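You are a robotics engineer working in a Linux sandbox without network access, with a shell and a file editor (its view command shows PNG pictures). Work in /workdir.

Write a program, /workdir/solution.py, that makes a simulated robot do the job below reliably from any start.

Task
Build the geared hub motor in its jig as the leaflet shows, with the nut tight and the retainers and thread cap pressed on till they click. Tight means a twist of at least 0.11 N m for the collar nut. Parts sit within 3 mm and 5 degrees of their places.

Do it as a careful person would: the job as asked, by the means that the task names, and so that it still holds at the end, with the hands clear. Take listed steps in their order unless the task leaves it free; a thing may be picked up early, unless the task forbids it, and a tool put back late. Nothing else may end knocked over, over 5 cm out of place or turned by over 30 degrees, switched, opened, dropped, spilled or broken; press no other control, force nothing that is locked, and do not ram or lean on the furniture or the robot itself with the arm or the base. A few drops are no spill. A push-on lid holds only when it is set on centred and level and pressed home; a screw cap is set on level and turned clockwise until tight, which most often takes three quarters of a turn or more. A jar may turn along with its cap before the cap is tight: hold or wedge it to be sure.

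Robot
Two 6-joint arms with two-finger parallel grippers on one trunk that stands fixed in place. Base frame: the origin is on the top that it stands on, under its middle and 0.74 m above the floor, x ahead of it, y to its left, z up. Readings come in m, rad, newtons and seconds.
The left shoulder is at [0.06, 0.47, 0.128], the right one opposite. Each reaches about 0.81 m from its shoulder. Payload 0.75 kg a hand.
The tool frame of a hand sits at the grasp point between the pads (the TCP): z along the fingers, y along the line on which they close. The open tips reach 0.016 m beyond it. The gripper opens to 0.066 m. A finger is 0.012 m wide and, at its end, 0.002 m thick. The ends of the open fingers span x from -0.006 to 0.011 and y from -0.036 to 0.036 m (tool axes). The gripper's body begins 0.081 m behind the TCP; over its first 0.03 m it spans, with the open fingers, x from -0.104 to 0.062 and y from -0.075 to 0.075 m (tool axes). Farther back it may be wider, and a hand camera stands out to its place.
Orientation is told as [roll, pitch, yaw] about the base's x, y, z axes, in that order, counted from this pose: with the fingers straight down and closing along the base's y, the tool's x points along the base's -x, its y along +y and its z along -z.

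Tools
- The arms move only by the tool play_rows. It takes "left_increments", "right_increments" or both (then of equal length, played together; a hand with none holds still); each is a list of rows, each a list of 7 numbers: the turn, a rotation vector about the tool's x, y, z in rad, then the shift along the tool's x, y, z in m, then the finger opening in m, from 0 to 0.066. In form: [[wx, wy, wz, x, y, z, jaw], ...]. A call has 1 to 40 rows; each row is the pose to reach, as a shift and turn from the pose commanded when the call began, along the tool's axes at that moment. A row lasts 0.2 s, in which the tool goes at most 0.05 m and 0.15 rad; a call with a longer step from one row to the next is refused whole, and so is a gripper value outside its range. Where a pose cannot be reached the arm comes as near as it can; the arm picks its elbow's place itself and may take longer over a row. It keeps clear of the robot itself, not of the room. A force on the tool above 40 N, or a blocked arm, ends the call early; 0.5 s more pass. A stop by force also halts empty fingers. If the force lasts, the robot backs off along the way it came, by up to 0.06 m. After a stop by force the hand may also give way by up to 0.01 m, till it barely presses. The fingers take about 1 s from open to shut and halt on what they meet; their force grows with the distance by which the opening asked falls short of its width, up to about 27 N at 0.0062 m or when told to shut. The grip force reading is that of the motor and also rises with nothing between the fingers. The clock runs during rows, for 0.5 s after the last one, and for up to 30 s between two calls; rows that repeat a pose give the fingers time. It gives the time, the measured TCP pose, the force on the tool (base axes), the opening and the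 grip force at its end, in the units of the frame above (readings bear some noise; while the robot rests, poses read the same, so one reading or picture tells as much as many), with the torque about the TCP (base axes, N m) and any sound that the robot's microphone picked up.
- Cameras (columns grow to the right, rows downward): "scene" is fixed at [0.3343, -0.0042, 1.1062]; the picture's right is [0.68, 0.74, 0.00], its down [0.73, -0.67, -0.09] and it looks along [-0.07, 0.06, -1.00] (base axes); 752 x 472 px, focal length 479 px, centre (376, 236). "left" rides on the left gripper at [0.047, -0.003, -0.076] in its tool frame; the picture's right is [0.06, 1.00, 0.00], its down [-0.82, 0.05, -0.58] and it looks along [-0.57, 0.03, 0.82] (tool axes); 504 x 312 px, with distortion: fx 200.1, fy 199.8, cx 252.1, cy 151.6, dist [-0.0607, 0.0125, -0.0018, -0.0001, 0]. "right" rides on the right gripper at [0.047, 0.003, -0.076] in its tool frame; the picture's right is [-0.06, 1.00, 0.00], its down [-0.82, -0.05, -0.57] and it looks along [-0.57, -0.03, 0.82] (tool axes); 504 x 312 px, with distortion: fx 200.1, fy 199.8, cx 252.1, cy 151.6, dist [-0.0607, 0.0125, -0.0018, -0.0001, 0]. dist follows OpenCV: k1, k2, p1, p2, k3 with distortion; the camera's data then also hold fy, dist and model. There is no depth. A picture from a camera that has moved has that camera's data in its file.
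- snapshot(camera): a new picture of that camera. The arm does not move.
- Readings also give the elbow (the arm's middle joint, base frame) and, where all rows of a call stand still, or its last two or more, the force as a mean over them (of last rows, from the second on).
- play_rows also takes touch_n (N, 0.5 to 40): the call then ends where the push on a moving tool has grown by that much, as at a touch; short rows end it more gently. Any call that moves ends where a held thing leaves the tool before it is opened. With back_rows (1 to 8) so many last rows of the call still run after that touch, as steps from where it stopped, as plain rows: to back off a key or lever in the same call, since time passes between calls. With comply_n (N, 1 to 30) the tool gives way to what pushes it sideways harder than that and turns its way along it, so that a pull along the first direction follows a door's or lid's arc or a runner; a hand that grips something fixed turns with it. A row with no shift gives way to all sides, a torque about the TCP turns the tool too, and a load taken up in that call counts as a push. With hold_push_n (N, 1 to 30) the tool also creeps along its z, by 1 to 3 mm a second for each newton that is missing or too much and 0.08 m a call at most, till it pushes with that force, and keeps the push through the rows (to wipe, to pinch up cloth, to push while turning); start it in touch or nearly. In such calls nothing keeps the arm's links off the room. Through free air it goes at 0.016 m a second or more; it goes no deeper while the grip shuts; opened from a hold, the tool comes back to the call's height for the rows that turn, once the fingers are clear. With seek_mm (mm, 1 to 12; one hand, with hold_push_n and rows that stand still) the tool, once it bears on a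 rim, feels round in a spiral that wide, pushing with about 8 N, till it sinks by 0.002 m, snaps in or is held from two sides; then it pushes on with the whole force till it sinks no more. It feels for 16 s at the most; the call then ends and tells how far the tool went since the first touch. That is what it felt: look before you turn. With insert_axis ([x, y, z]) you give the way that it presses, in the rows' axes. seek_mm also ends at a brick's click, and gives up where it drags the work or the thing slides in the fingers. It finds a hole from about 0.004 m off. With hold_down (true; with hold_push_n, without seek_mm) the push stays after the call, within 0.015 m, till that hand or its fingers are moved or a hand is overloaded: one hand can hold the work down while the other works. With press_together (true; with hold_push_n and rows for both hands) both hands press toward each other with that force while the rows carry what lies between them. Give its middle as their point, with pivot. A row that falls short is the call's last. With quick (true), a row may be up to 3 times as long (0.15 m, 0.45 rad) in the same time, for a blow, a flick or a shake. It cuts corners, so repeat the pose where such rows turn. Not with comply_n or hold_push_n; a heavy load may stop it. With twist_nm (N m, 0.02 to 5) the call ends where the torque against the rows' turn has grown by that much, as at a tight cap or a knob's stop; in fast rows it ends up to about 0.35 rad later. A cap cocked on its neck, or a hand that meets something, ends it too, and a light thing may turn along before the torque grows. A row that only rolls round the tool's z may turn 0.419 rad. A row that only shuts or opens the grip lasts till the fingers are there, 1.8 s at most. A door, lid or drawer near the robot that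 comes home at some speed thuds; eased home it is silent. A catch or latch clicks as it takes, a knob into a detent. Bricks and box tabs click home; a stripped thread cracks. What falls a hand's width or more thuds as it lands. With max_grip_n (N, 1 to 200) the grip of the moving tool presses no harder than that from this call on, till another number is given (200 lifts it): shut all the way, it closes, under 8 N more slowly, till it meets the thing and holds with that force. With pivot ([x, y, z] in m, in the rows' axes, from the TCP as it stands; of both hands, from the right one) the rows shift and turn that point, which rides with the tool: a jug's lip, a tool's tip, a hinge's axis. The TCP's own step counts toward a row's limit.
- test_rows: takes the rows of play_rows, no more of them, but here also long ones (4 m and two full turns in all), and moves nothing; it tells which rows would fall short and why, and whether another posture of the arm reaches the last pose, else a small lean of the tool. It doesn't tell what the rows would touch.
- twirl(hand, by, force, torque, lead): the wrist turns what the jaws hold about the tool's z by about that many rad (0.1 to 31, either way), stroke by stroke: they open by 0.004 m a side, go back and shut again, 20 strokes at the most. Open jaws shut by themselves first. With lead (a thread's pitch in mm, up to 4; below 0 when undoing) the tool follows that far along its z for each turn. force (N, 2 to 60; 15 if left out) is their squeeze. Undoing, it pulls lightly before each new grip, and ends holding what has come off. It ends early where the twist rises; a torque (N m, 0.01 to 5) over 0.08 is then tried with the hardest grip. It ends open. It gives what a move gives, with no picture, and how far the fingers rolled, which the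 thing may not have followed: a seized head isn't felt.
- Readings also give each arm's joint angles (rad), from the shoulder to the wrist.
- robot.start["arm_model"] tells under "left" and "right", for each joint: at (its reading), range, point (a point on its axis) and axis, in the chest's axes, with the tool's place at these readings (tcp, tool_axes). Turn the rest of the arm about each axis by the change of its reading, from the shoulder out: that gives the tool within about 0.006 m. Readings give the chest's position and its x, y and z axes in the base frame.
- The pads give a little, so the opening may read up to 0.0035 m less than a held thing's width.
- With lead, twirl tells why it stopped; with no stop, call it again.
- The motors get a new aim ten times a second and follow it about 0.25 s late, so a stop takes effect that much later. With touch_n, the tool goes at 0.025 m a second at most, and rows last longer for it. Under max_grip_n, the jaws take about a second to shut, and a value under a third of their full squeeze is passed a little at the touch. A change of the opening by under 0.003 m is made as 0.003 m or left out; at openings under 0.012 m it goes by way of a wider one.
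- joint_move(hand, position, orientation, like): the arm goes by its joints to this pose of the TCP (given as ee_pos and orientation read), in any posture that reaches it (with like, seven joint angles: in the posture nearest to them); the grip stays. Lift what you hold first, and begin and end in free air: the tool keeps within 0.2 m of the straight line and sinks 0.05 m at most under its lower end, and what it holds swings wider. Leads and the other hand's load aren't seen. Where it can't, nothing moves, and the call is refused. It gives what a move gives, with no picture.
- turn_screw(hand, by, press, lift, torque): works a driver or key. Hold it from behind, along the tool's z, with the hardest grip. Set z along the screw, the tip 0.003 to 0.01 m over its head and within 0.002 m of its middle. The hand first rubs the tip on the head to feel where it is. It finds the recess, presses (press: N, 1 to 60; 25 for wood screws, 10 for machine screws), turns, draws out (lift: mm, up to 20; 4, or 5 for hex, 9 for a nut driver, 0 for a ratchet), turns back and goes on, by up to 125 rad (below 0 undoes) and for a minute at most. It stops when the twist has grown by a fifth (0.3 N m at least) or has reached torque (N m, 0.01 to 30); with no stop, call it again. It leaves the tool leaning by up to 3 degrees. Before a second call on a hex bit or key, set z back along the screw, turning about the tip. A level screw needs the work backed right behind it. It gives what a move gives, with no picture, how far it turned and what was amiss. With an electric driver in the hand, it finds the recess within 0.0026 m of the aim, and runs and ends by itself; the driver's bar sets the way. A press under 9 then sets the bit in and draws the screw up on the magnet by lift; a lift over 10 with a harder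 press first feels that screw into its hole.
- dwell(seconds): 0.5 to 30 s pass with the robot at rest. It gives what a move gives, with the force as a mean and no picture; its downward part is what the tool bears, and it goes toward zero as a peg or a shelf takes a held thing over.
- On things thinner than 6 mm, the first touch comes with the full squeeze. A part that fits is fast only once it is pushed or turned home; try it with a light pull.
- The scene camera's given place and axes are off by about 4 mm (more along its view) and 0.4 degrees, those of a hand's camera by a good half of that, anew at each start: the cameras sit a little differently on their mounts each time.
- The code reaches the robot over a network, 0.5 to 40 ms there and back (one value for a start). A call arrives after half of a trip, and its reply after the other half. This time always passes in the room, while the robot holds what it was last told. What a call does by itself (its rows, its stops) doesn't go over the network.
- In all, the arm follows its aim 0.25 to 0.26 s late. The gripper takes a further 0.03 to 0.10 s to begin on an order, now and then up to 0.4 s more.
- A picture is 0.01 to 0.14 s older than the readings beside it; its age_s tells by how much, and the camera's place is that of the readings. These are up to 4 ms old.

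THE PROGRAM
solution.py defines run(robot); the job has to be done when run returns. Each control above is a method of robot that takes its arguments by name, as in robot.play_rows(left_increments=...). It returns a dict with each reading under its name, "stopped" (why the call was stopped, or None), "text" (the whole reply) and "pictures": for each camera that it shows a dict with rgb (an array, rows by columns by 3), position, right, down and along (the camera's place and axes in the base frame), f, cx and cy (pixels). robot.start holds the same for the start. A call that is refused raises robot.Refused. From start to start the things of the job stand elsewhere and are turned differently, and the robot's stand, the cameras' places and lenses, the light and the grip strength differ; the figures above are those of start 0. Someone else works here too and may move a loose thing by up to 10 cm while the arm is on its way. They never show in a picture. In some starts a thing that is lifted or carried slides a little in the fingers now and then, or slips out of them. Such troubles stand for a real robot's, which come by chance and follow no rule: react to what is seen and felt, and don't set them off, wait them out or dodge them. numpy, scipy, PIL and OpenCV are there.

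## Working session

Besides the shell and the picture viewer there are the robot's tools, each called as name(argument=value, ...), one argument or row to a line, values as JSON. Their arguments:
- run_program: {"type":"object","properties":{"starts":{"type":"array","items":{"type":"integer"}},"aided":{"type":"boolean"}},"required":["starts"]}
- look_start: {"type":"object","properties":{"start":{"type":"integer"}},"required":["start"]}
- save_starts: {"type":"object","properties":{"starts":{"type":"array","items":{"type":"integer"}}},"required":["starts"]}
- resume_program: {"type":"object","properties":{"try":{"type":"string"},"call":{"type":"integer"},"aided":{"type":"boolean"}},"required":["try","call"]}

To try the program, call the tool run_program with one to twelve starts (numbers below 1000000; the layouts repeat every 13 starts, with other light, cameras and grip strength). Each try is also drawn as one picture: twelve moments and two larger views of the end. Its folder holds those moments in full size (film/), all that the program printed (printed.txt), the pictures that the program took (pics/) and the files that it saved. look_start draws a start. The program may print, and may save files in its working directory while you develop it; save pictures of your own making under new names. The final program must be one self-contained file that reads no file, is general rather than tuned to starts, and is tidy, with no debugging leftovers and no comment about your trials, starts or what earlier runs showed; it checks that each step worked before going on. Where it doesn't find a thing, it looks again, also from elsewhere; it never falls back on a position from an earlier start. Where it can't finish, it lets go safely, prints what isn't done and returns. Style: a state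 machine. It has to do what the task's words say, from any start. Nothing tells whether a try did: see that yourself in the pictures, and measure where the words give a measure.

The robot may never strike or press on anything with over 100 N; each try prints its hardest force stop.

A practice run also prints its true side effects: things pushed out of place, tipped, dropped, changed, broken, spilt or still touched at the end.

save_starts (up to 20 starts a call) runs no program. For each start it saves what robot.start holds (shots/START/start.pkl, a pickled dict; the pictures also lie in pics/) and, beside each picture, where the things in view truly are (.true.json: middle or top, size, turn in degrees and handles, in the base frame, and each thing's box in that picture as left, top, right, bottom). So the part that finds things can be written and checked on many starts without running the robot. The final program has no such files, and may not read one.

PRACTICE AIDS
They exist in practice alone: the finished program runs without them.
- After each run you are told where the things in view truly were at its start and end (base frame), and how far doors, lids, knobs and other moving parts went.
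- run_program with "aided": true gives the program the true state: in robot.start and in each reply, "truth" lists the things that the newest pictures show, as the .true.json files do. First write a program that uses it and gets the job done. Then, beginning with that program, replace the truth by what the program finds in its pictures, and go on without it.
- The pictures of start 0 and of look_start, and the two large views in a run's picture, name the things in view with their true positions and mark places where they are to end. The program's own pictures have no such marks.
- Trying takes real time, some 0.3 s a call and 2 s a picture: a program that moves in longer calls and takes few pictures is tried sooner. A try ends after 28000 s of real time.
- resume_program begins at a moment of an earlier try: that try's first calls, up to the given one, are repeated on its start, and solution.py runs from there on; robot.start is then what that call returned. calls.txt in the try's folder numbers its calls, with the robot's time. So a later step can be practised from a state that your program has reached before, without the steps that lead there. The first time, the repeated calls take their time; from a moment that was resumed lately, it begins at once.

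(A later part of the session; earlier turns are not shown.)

```bash
cd /workdir && ls && wc -l src/* && diff -rq src src_075; cat build.py
```

```text
build.py
cam.py
dev.py
devlib.py
ed.py
ev.py
exp
fing.py
fing2.py
fit1.py
hf.py
kin.py
lg.py
lib0.py
mv.py
pics
prof.py
prof2.py
prof3.py
refine.py
rf.py
runs
setshape.py
sfm.py
shots
sl.py
solution.py
src
src_044
src_047
src_048
src_050
src_052
src_056
src_061
src_063
src_064
src_067
src_068
src_075
src_old
start0
t1.py
t10.py
t11.py
t12.py
t13.py
t14.py
t15.py
t16.py
t17.py
t18.py
t19.py
t2.py
t20.py
t21.py
t22.py
t23.py
t24.py
t25.py
t26.py
t27.py
t28.py
t29.py
t3.py
t30.py
t31.py
t32.py
t33.py
t34.py
t35.py
t36.py
t37.py
t38.py
t39.py
t4.py
t40.py
t41.py
t42.py
t43.py
t44.py
t45.py
t46.py
t47.py
t48.py
t49.py
t5.py
t50.py
t51.py
t52.py
t53.py
t54.py
t55.py
t56.py
t57.py
t57b.py
t58.py
t59.py
t6.py
t60.py
t61.py
t62.py
t63.py
t64.py
t65.py
t66.py
t67.py
t68.py
t69.py
t7.py
t70.py
t71.py
t72.py
t73.py
t74.py
t75.py
t76.py
t77.py
t78.py
t79.py
t8.py
t80.py
t81.py
t82.py
t83.py
t84.py
t85.py
t86.py
t87.py
t88.py
t89.py
t9.py
t90.py
t91.py
t92.py
t93.py
t94.py
t95.py
t96.py
t97.py
tf.py
tools.py
tp.py
v
vp.py
   186 src/10_geometry.py
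   239 src/20_model.py
   175 src/30_edges.py
   108 src/35_shapes.py
   126 src/37_find.py
    96 src/40_space.py
   388 src/50_arm.py
   167 src/60_job.py
   327 src/70_cell.py
   238 src/80_plan.py
   497 src/90_machine.py
  2547 total
import sys,glob
src=''.join(open(p).read() for p in sorted(glob.glob('/workdir/src/[1-9]*.py')))
if len(sys.argv)>1: src+=open('/workdir/devlib.py').read()+open('/workdir/exp/trace.py').read()+'\n'+'\n'.join(open(a).read() if a.endswith('.py') else a for a in sys.argv[2:])+'\n'
compile(src,'solution.py','exec'); open('/workdir/solution.py','w').write(src); print(len(src.splitlines()),'lines')
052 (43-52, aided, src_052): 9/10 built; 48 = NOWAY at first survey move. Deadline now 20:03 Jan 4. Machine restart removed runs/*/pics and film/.
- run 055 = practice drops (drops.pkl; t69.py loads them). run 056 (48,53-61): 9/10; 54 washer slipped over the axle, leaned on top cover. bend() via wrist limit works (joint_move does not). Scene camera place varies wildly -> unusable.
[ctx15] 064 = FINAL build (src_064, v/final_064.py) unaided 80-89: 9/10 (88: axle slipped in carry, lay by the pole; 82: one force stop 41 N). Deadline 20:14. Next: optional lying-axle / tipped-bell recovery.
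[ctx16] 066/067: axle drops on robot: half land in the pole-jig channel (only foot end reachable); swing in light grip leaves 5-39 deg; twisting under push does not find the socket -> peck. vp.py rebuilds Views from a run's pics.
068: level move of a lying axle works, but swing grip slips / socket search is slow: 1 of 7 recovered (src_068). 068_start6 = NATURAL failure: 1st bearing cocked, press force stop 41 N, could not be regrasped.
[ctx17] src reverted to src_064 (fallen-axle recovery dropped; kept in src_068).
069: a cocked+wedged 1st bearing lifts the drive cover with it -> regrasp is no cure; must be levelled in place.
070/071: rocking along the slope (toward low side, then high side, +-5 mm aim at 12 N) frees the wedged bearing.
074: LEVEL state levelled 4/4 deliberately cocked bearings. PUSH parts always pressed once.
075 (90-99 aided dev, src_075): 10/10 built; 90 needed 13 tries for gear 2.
```

```bash
cd /workdir && cat src/90_machine*
```

```text
# ---------------------------------------------------------------- the state machine

class State(enum.Enum):
    SURVEY = enum.auto()
    CHOOSE = enum.auto()
    SEARCH = enum.auto()
    INSPECT = enum.auto()
    REACH = enum.auto()
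    GRASP = enum.auto()
    CARRY = enum.auto()
    ALIGN = enum.auto()
    INSERT = enum.auto()
    RELEASE = enum.auto()
    CHECK = enum.auto()
    LEVEL = enum.auto()
    PRESS = enum.auto()
    TIGHTEN = enum.auto()
    SET_ASIDE = enum.auto()
    REVIEW = enum.auto()
    RECOVER = enum.auto()
    FINISH = enum.auto()


# How often a state may be entered for one step.
PATIENCE = {State.SURVEY: 3, State.CHOOSE: 30, State.SEARCH: 9, State.ALIGN: 36, State.INSERT: 22, State.PRESS: 7, State.TIGHTEN: 4}
USUAL_PATIENCE = 14
# What is tried when a part will not go in: a shift (mm) and a turn (degrees). After each round it is set aside and taken anew.
NUDGES = [(0, 0, 0), (0, 0, 0), (1.2, 0, 5), (-1.2, 0, -5), (0, 1.2, 10), (0, -1.2, -10),
          (0, 0, 0), (0, 0, 0), (1.7, 1.7, 15), (-1.7, -1.7, -15), (1.7, -1.7, 3), (-1.7, 1.7, -3)]
ROUND = 6
LIGHT_PUSH, FIRM_PUSH, HARD_PUSH = 4.5, 13, 27
SEAT_TOLERANCE, TILT_TOLERANCE, PRESSABLE_TILT = 2.2 * MM, 4 * DEG, 16 * DEG
STROKE = 240 * DEG
# Setbacks, and what a fit raises where its pictures show too little.
TROUBLES = (Setback, ValueError, IndexError, cv2.error)


class Builder:
    """Takes the steps of the leaflet in their order. Each state is a method that returns the next one."""

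    def __init__(self, robot):
        self.robot = robot
        self.cell = Cell(robot)
        self.planner = Planner(self.cell)
        self.state, self.done, self.trouble, self.abandoned = State.SURVEY, 0, None, False
        self.begin_step()

    def begin_step(self):
        self.visits = dict.fromkeys(State, 0)
        self.plan, self.lost, self.leads, self.touched, self.fastened = None, None, [], False, False
        self.searches, self.misses, self.nudges, self.unseen, self.presses, self.height = 0, 0, 0, 0, 0, 0.0
        self.planner.barred.clear()
        for arm in self.cell.arms.values():
            arm.sounds.clear()

    def run(self):
        while self.state is not State.FINISH:
            self.visits[self.state] += 1
            if self.visits[self.state] > PATIENCE.get(self.state, USUAL_PATIENCE):
                self.state = self.give_up()
                continue
            try:
                self.state = getattr(self, self.state.name.lower())()
            except (*TROUBLES, self.robot.Refused) as trouble:
                self.state, self.trouble = State.RECOVER, str(trouble)
        self.finish()

    @property
    def step(self):
        return STEPS[self.done]

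    @property
    def arm(self):
        return self.plan.arm

    @property
    def part(self):
        return self.plan.part

    @property
    def seat(self):
        return self.plan.seat

    # ---- finding the parts

    def survey(self):
        """Look over the bench from above, then from lower down between the things, and learn the arms' errors on the way."""
        cell = self.cell
        shift = np.array([0.015, 0, 0.01]) * (self.visits[State.SURVEY] - 1)
        for arm in cell.arms.values():
            arm.bend()
        views = cell.sweep(HIGH_VIEWS, shift)
        cell.calibrate(views)
        cell.take_stock(views)
        if not {"axle", "bell", "shell"} & set(cell.missing()):
            views += cell.sweep(LOW_VIEWS, shift)
            cell.calibrate(views)
            cell.take_stock(views)
        return State.SURVEY if {"jig", "axle", "bell", "shell"} & set(cell.missing()) else State.CHOOSE

    def choose(self):
        """Plan the next step. A part that lies astray or out of reach first goes to a better place."""
        if self.abandoned or self.done == len(STEPS):
            return State.FINISH
        step = self.step
        if step.kind in self.cell.missing():
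            return State.INSPECT if self.leads else State.SEARCH
        astray, loose = (self.cell.having(step.kind, status) for status in (Status.ASTRAY, Status.LOOSE))
        for self.planner.slack in (1.0, 0.2):
            self.plan = (None if astray else self.planner.direct(step)) or self.planner.detour(step, (astray + loose)[0])
            if self.plan:
                return State.REACH
        return self.lose((astray + loose)[0], "lies where no arm can take it")

    def search(self):
        """Look for a missing part: round the place where it was last seen, then all over the bench."""
        cell, kind = self.cell, self.step.kind
        self.searches += 1
        point = (self.lost or cell.having("jig")[0]).pose.p * [1, 1, 0.4]
        if self.searches % 3 == 1:
            self.leads = cell.leads(kind, cell.sight(point, 0.27, count=3), point, point[:2] - 0.18, point[:2] + 0.18)
        else:
            stations = LOW_VIEWS if self.searches % 2 else HIGH_VIEWS
            self.leads = cell.leads(kind, cell.sweep(stations, np.array([0.005, 0, 0]) * self.searches), point)
        return State.CHOOSE

    def inspect(self):
        """Look closely at what may be the missing part. The longer it has been missing, the less is asked."""
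        cell, part = self.cell, self.leads.pop(0)
        part.home = part.home or self.lost and self.lost.home
        cell.admit(part)
        support = cell.confirm(part, cell.sight(part.middle, 0.13 + part.shape.radius + part.shape.height / 2, count=3))
        if support < (0.58 if part.status is Status.ASTRAY and part.shape.radius < SMALL else 0.33) * 0.92 ** self.searches:
            cell.dismiss(part)
        return State.CHOOSE

    def lose(self, part, how="was not where it should be"):
        self.cell.dismiss(part)
        self.trouble, self.lost, self.plan = f"the {part.kind} {how}", part, None
        self.leads, self.searches, self.misses = [], 0, 0
        return State.SEARCH

    # ---- taking a part

    def reach(self):
        """Bring the open hand over the part, and see whether it is still there."""
        arm, part, grasp = self.arm, self.part, self.plan.grasp
        self.cell.make_way_for(arm)
        arm.jaw = opening(part.kind)
        arm.travel(grasp.moved(self.planner.lift(part) * (UP - at_height(grasp.R[:, 2], 0))), self.cell.posts())
        fit = self.cell.fit_standing(part, [self.cell.look(arm)])
        if fit.support < LEAST_SUPPORT:
            return self.lose(part)
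        part.pose = fit.pose
        if part.status is Status.LOOSE:
            part.home = upright(fit.pose.p, yaw_of(fit.pose))
        if strides(grasp, self.plan.grasp, 5 * MM, 8 * DEG) > 1:
            return State.CHOOSE
        for further in (0, 2 * MM, 4 * MM):
            grasp = self.plan.grasp.moved(further * heading(arm.bearing(part.pose.p)))
            if arm.may_go(*(self.over(grasp, by) for by in np.linspace(self.planner.lift(part), 0, 5))):
                self.plan.held = grasp.inverse() @ part.stand
                return State.GRASP
        self.planner.barred += [self.plan.grasp] * 2
        return State.CHOOSE

    def over(self, pose, by):
        """Where the hand goes to from a grip: a part on a peg or in a seat has to rise straight."""
        return self.arm.over(pose, by) if self.part.pose.p[2] < 4 * MM else raised(pose, by)

    def grasp(self):
        """Take the part, a little deeper after each miss, and lift it."""
        arm, part, grip = self.arm, self.part, GRIPS[self.part.kind]
        goal = raised(self.plan.grasp, -0.7 * MM * self.misses)
        above = self.over(goal, np.max(part.posts(), 0)[2] - goal.apply(TIP)[2] + 7 * MM)
        arm.line(above)
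        arm.settle(above, across=1.5 * MM, tries=2)
        arm.line(goal, 0.006)
        if arm.pose.p[2] - goal.p[2] > 4.5 * MM:
            raise Setback(f"the fingers met something on their way to the {part.kind}")
        arm.settle(goal, across=1 * MM, height=1 * MM, tries=5)
        arm.grip(0.0, grip.force)
        if not self.holding():
            self.misses += 1
            raise Setback(f"the fingers did not get the {part.kind}")
        view = self.cell.look(arm)
        self.cell.follow([part], [view], standing_freedom(part, 2 * MM))
        hold = (view.pose @ arm.model.fingers).inverse() @ part.pose
        if not grip.offset:
            hold.p[1] -= hold.apply(UP * grip.height * MM)[1]
        lifted, arm.slack.weight = self.over(arm.pose, self.planner.lift(part)), grip.weight
        arm.line(lifted, 0.008)
        if lifted.p[2] - arm.pose.p[2] > 14 * MM:
            arm.line(goal, 0.008, learn=False)
            raise Setback(f"the {part.kind} would not come free")
        self.plan.held, part.status, self.touched = hold, Status.HELD, False
        return State.CARRY

    def holding(self):
        return self.arm.jaw == 0 and abs(self.arm.width - GRIPS[self.part.kind].width * MM) < 4 * MM

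    def carried(self):
        """Where the part is, as far as the hand can tell."""
        return self.arm.pose @ self.plan.hold

    def look_at_hold(self):
        """Measure how the part sits in the fingers."""
        arm, part = self.arm, self.part
        if not self.holding():
            raise Setback(f"the {part.kind} has left the fingers")
        view = self.cell.look(arm)
        hand = view.pose @ arm.model.fingers
        part.pose = hand @ self.plan.held
        fit = self.cell.fit_held(part, hand, view, self.touched)
        if fit.support > LEAST_SUPPORT:
            part.pose, self.plan.held = fit.pose, hand.inverse() @ fit.pose
        arm.load = load_balls(part.shape, self.plan.held)
        return view

    # ---- fitting a part

    def carry(self):
        self.look_at_hold()
        if not self.planner.turn_anew(self.plan):
            self.trouble = f"the {self.part.kind} cannot be fitted as it is held"
            return State.SET_ASIDE
        self.height = self.seat.step.entry * MM
        self.arm.travel(self.plan.hand(self.height + HOVER), self.cell.posts(), 0.7)
        return State.ALIGN

    def nudged(self, z):
        x, y, twist = NUDGES[self.nudges % len(NUDGES)]
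        return self.plan.hand(z, twist * DEG).moved(np.array([x, y, 0]) * MM)

    def align(self):
        """Bring the part level and centred just over where it has to go in."""
        arm, view = self.arm, self.look_at_hold()
        if self.seat.base.kind == "carrier" and self.nudges:
            self.cell.follow_carrier([view], 0.5)
        if self.seat.miss(self.carried().p) > 6 * MM and self.height < self.seat.step.entry * MM - 1 * MM:
            arm.rise(self.seat.step.entry * MM + HOVER - self.carried().p[2])
            self.height = self.seat.step.entry * MM
        near = self.nudged(self.height + 3.5 * MM)
        if tilt_of(self.seat.pose.inverse() @ self.carried()) > 4 * DEG and self.visits[State.ALIGN] % 3:
            arm.line(raised(near, 6 * MM), 0.005)
            return State.ALIGN
        arm.line(near, 0.004)
        arm.settle(near, self.plan.hold.p, tries=4)
        return State.INSERT

    def insert(self):
        """Feel the part into its opening with a light push, then take it down more firmly and in longer steps."""
        arm, step, point = self.arm, self.seat.step, self.plan.hold.p
        started = (step.started + 0.1 * (self.nudges % ROUND)) * MM
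        firm, self.touched = min(FIRM_PUSH, GRIPS[step.kind].force / 2), True
        for floor, stride, most in ((max(started - 0.8 * MM, self.height - 3 * MM), GENTLE_STRIDE, LIGHT_PUSH),
                                    (self.height - 8 * MM, GENTLE_STRIDE, firm), (0, 8 * MM, firm)):
            arm.feed(self.nudged, point, max(floor, step.let_go * MM), stride, most)
            z = self.carried().p[2]
            if z > floor + 0.8 * MM:
                break
        if z < started:
            return State.RELEASE
        self.trouble = f"the {step.kind} would not go in"
        self.height = min(z, step.entry * MM)
        arm.line(self.nudged(self.height + 9 * MM), 0.004, learn=False)
        return self.try_again(State.ALIGN)

    def try_again(self, state):
        self.nudges += 1
        return state if self.nudges % ROUND else State.SET_ASIDE

    def release(self):
        arm, part, seat = self.arm, self.part, self.seat
        held = self.carried()
        if seat.step.base == "bench":
            part.pose, part.status = upright(at_height(held.p, seat.pose.p[2]), yaw_of(held)), Status.LOOSE
        else:
            part.pose, part.status = seat.at(held.p[2]) @ upright((0, 0, 0), yaw_of(held) - yaw_of(seat.pose)), Status.FITTED
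        self.unseen = self.presses = 0
        arm.ease()
        arm.unload(opening(part.kind))
        arm.line(self.plan.hand(seat.step.entry * MM + HOVER), 0.012, learn=False)
        if tilt_of(self.plan.slant) > TILT_TOLERANCE:
            self.lose(part, "would not stand upright")
            self.leads = [part]
            return State.INSPECT
        return State.CHECK if part.status is Status.FITTED else State.REVIEW

    def look_at_work(self, low, high):
        """Views of the work between two heights; the axle and the carrier are followed in them."""
        cell = self.cell
        middle = at_height(cell.having("jig")[0].pose.p, (low + high) / 2)
        views = cell.sight(middle, 0.135 + high - middle[2], self.arm, 2 + 2 * self.unseen)
        if self.step.kind != "axle":
            cell.follow_axle(views)
        if self.step.base == "carrier":
            cell.follow_carrier(views)
        return views

    def review(self):
        """See anew where the seat is, before a part that was set aside is tried again."""
        views = self.look_at_work(self.step.entry * MM, self.step.entry * MM)
        if self.step.base not in ("axle", "carrier"):
            self.cell.follow(self.cell.having(self.step.base, Status.FITTED), views, freedom([1 * MM, 1 * MM, 0]))
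        return State.CHOOSE

    def check(self):
        """See how the part sits, and what it still needs."""
        step, part, seat = self.step, self.part, self.seat
        self.fastened |= any("snap" in sound for arm in self.cell.arms.values() for sound in arm.sounds)
        secured = self.fastened or step.fastening is Fastening.NONE or (step.fastening is Fastening.PUSH and self.presses > 0)
        left_at, yaw = max(part.pose.p[2], step.seat * MM), yaw_of(part.pose)
        top = (step.seat * MM if part.kind == "shell" else left_at) + part.shape.height
        axle_next = secured and any(later.base == "axle" for later in STEPS[self.done + 1:][:1])
        views = self.look_at_work(top, max(top, AXLE_TOP * MM * axle_next))
        heights = np.linspace(step.seat * MM, left_at, int((left_at - step.seat * MM) / 0.005 + 1.7))
        fit = self.cell.fit_seated(part, [seat.at(z) @ upright((0, 0, 0), yaw - yaw_of(seat.pose)) for z in heights], views)
        if fit.support < LEAST_SUPPORT:
            self.unseen += 1
            return State.CHECK if self.unseen < 2 else self.lose(part)
        part.pose, self.trouble = fit.pose, f"the {part.kind} would not go home"
        tilt = tilt_of(fit.pose) - 0.6 * MM / part.shape.radius
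        levelled = step.fastening is Fastening.PUSH and (self.presses < 3 or step.base != "axle")
        if not self.fastened and (seat.miss(fit.pose.p) > 4 * MM or tilt > (PRESSABLE_TILT if levelled else TILT_TOLERANCE)):
            part.status = Status.ASTRAY
            return State.CHOOSE
        if levelled and tilt > TILT_TOLERANCE and step.base != "axle":
            return State.LEVEL
        if step.fastening is Fastening.THREAD and not secured:
            return State.TIGHTEN
        if not secured or fit.pose.p[2] > step.seat * MM + SEAT_TOLERANCE or (levelled and tilt > TILT_TOLERANCE):
            return State.PRESS
        home = at_height(fit.pose.p, step.seat * MM)
        part.pose = Pose(home, fit.pose.R) if part.kind == "axle" else upright(home, yaw_of(fit.pose))
        self.done, self.trouble = self.done + 1, None
        self.begin_step()
        return State.CHOOSE

    @contextlib.contextmanager
    def fingertips_over(self, spot, jaw):
        """Bring the fingertips just over a spot on the part, and away afterwards. Gives their track, their middle and their floor."""
        part, floor = self.part, self.step.seat * MM + self.part.shape.height
        clear = max(spot[2] + 0.015, self.step.entry * MM + HOVER)
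        arm, hold = self.planner.prod(part, spot, jaw, floor, clear)

        def track(z):
            return Pose(at_height(spot, z)) @ hold.inverse()

        self.plan.arm = arm
        self.cell.make_way_for(arm)
        arm.grip(jaw)
        arm.travel(track(clear), self.cell.posts())
        self.cell.look(arm)
        arm.line(track(spot[2] + 4 * MM), 0.005)
        arm.settle(track(spot[2] + 4 * MM), hold.p)
        yield track, hold.p, floor
        part.pose = raised(part.pose, min(arm.pose.apply(hold.p)[2] - spot[2], 0))
        arm.ease()
        arm.line(track(clear), 0.012, learn=False)

    def level(self):
        """Rock a part free that has wedged at a slant in its pocket, with the fingertips together on its high side."""
        part = self.part
        downhill = unit(np.cross(part.pose.R[:, 2], np.cross(part.pose.R[:, 2], UP)))
        with self.fingertips_over(part.top - (part.shape.radius - 2.5 * MM) * downhill, 2 * MM) as (track, tips, floor):
            self.arm.feed(track, tips, floor, 4 * MM, FIRM_PUSH)
            if self.arm.pose.apply(tips)[2] > floor + 3 * MM:
                self.arm.rock(track, tips, 5 * MM * at_height(downhill, 0), FIRM_PUSH)
        return State.CHECK

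    def press(self):
        """Push the part home with the fingertips."""
        most, self.presses = HARD_PUSH + 3 * (self.presses > 0), self.presses + 1
        with self.fingertips_over(self.part.top, GRIPS[self.part.kind].prod * MM) as way:
            self.arm.feed(*way, 4 * MM, most, most if self.step.fastening is Fastening.CLICK else FIRM_PUSH)
        return State.CHECK

    def tighten(self):
        """Turn the nut down stroke by stroke with an upright hand, until the twist says that it is tight."""
        nut, seat = self.part, self.step.seat * MM
        arm = self.plan.arm = self.planner.wrench(nut)
        self.cell.make_way_for(arm)
        arm.jaw = opening("nut")
        azimuth = arm.bearing(nut.top) + STROKE / 2
        azimuth += wrap(yaw_of(nut.pose) - azimuth, 60 * DEG)
        arm.travel(hand_at(at_height(nut.top, AXLE_TOP * MM + 0.016), attitude(azimuth), NUT_AXIS), self.cell.posts())
        self.cell.follow([nut], [self.cell.look(arm)], freedom([1 * MM, 1 * MM, 0.5 * MM], [0, 0, 12 * DEG]))
        azimuth += wrap(yaw_of(nut.pose) - azimuth, 60 * DEG)
        for stroke in range(13):
            goal = hand_at(nut.pose.p + UP * 5.5 * MM, attitude(azimuth), NUT_AXIS)
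            if stroke == 0:
                arm.line(goal, 0.005)
            arm.settle(goal, NUT_AXIS, across=1 * MM, height=1.2 * MM)
            arm.grip(0.0)
            if not self.holding():
                raise Setback("the fingers did not get the nut by its flats")
            turned = self.stroke(nut.pose.p[2] - seat > 3 * MM)
            z = max(seat, nut.pose.p[2] - THREAD_PITCH * turned / (2 * np.pi))
            nut.pose = upright(at_height(nut.pose.p, z), yaw_of(nut.pose) - turned)
            arm.grip(opening("nut"))
            if self.fastened:
                break
            azimuth += wrap(yaw_of(nut.pose) - azimuth, 60 * DEG)
            arm.spin(-turned)
        arm.rise(0.035)
        return State.CHECK

    def stroke(self, running_free):
        """One clockwise stroke; the steps get shorter as the twist grows."""
        arm, turned, twist = self.arm, 0.0, 0.0
        while turned < STROKE - 1 * DEG or twist > 0.1 and turned < STROKE + 30 * DEG:
            by = (6 if twist > 0.1 else 120 if running_free else 20) * DEG
            arm.spin(by)
            turned, twist = turned + by, arm.torque[2]
            if twist > TIGHT:
                arm.play([arm.aim] * 4)
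                if arm.torque[2] > TIGHT - 0.02:
                    self.fastened = True
                    arm.spin(-2 * DEG)
                    break
        return turned

    # ---- when something goes wrong

    def guided(self):
        """Whether the held part is on the way into its seat."""
        point = self.carried().p
        return self.seat.miss(point) < 6 * MM and point[2] < self.seat.step.entry * MM + 2 * HOVER

    def set_aside(self):
        """Take the held part to the bench, which sets it level again."""
        if self.guided():
            self.arm.line(self.plan.hand(self.seat.step.entry * MM + HOVER), 0.008, learn=False)
        self.part.pose = self.carried()
        self.plan = self.planner.detour(self.step, self.part, self.plan) or self.plan
        return State.CARRY

    def recover(self):
        """Back off, and go on from what the hand has."""
        if self.plan is None:
            return State.CHOOSE if self.cell.having("jig") else State.SURVEY
        arm, part = self.arm, self.part
        if part.status is not Status.HELD:
            if arm.jaw == 0:
                arm.unload(opening(part.kind))
            arm.line(self.over(arm.pose, 0.03), 0.01, learn=False)
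            if part.status is Status.FITTED:
                return State.CHECK
            self.planner.barred.append(self.plan.grasp)
            return State.CHOOSE if self.misses < 3 else self.lose(part)
        part.pose, guided, self.touched = self.carried(), self.guided(), True
        if self.holding():
            self.height = min(part.pose.p[2], self.seat.step.entry * MM)
            arm.rise(0.01)
            return self.try_again(State.ALIGN if guided else State.CARRY)
        if guided:
            return State.RELEASE
        arm.unload(opening(part.kind))
        arm.rise(0.02)
        return self.lose(part, "slipped out of the fingers")

    def give_up(self):
        """End the work; a part that is still held is first taken to the bench."""
        self.trouble = self.trouble or f"too many tries to {self.state.name.lower()}"
        if self.abandoned or not self.cell.having(self.step.kind, Status.HELD):
            return State.FINISH
        self.abandoned, self.visits = True, dict.fromkeys(State, 0)
        return State.SET_ASIDE

    def let_go(self):
        """Lower the held part until it bears on something, and open the hand."""
        arm, start = self.arm, self.carried()
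        arm.feed(lambda z: raised(start, z - start.p[2]) @ self.plan.hold.inverse(), self.plan.hold.p, 0.0, 6 * MM, LIGHT_PUSH)
        self.part.pose, self.part.status = self.carried(), Status.ASTRAY
        arm.ease()
        arm.unload(opening(self.part.kind))
        arm.rise(0.04)

    def finish(self):
        """Clear the hands away, and say what is not done."""
        chores = [functools.partial(self.cell.park, arm) for arm in sorted(self.cell.arms.values(), key=lambda arm: abs(arm.pose.p[1]))]
        for chore in [self.let_go] * any(part.status is Status.HELD for part in self.cell.parts) + chores:
            try:
                chore()
            except (*TROUBLES, self.robot.Refused) as trouble:
                print(f"While clearing the hands away, {trouble}.")
        if self.done < len(STEPS):
            print(f"Stopped: {self.trouble}. Not fitted: {', '.join(step.kind for step in STEPS[self.done:])}.")
        else:
            print("The hub motor is built.")


def run(robot):
    Builder(robot).run()
```

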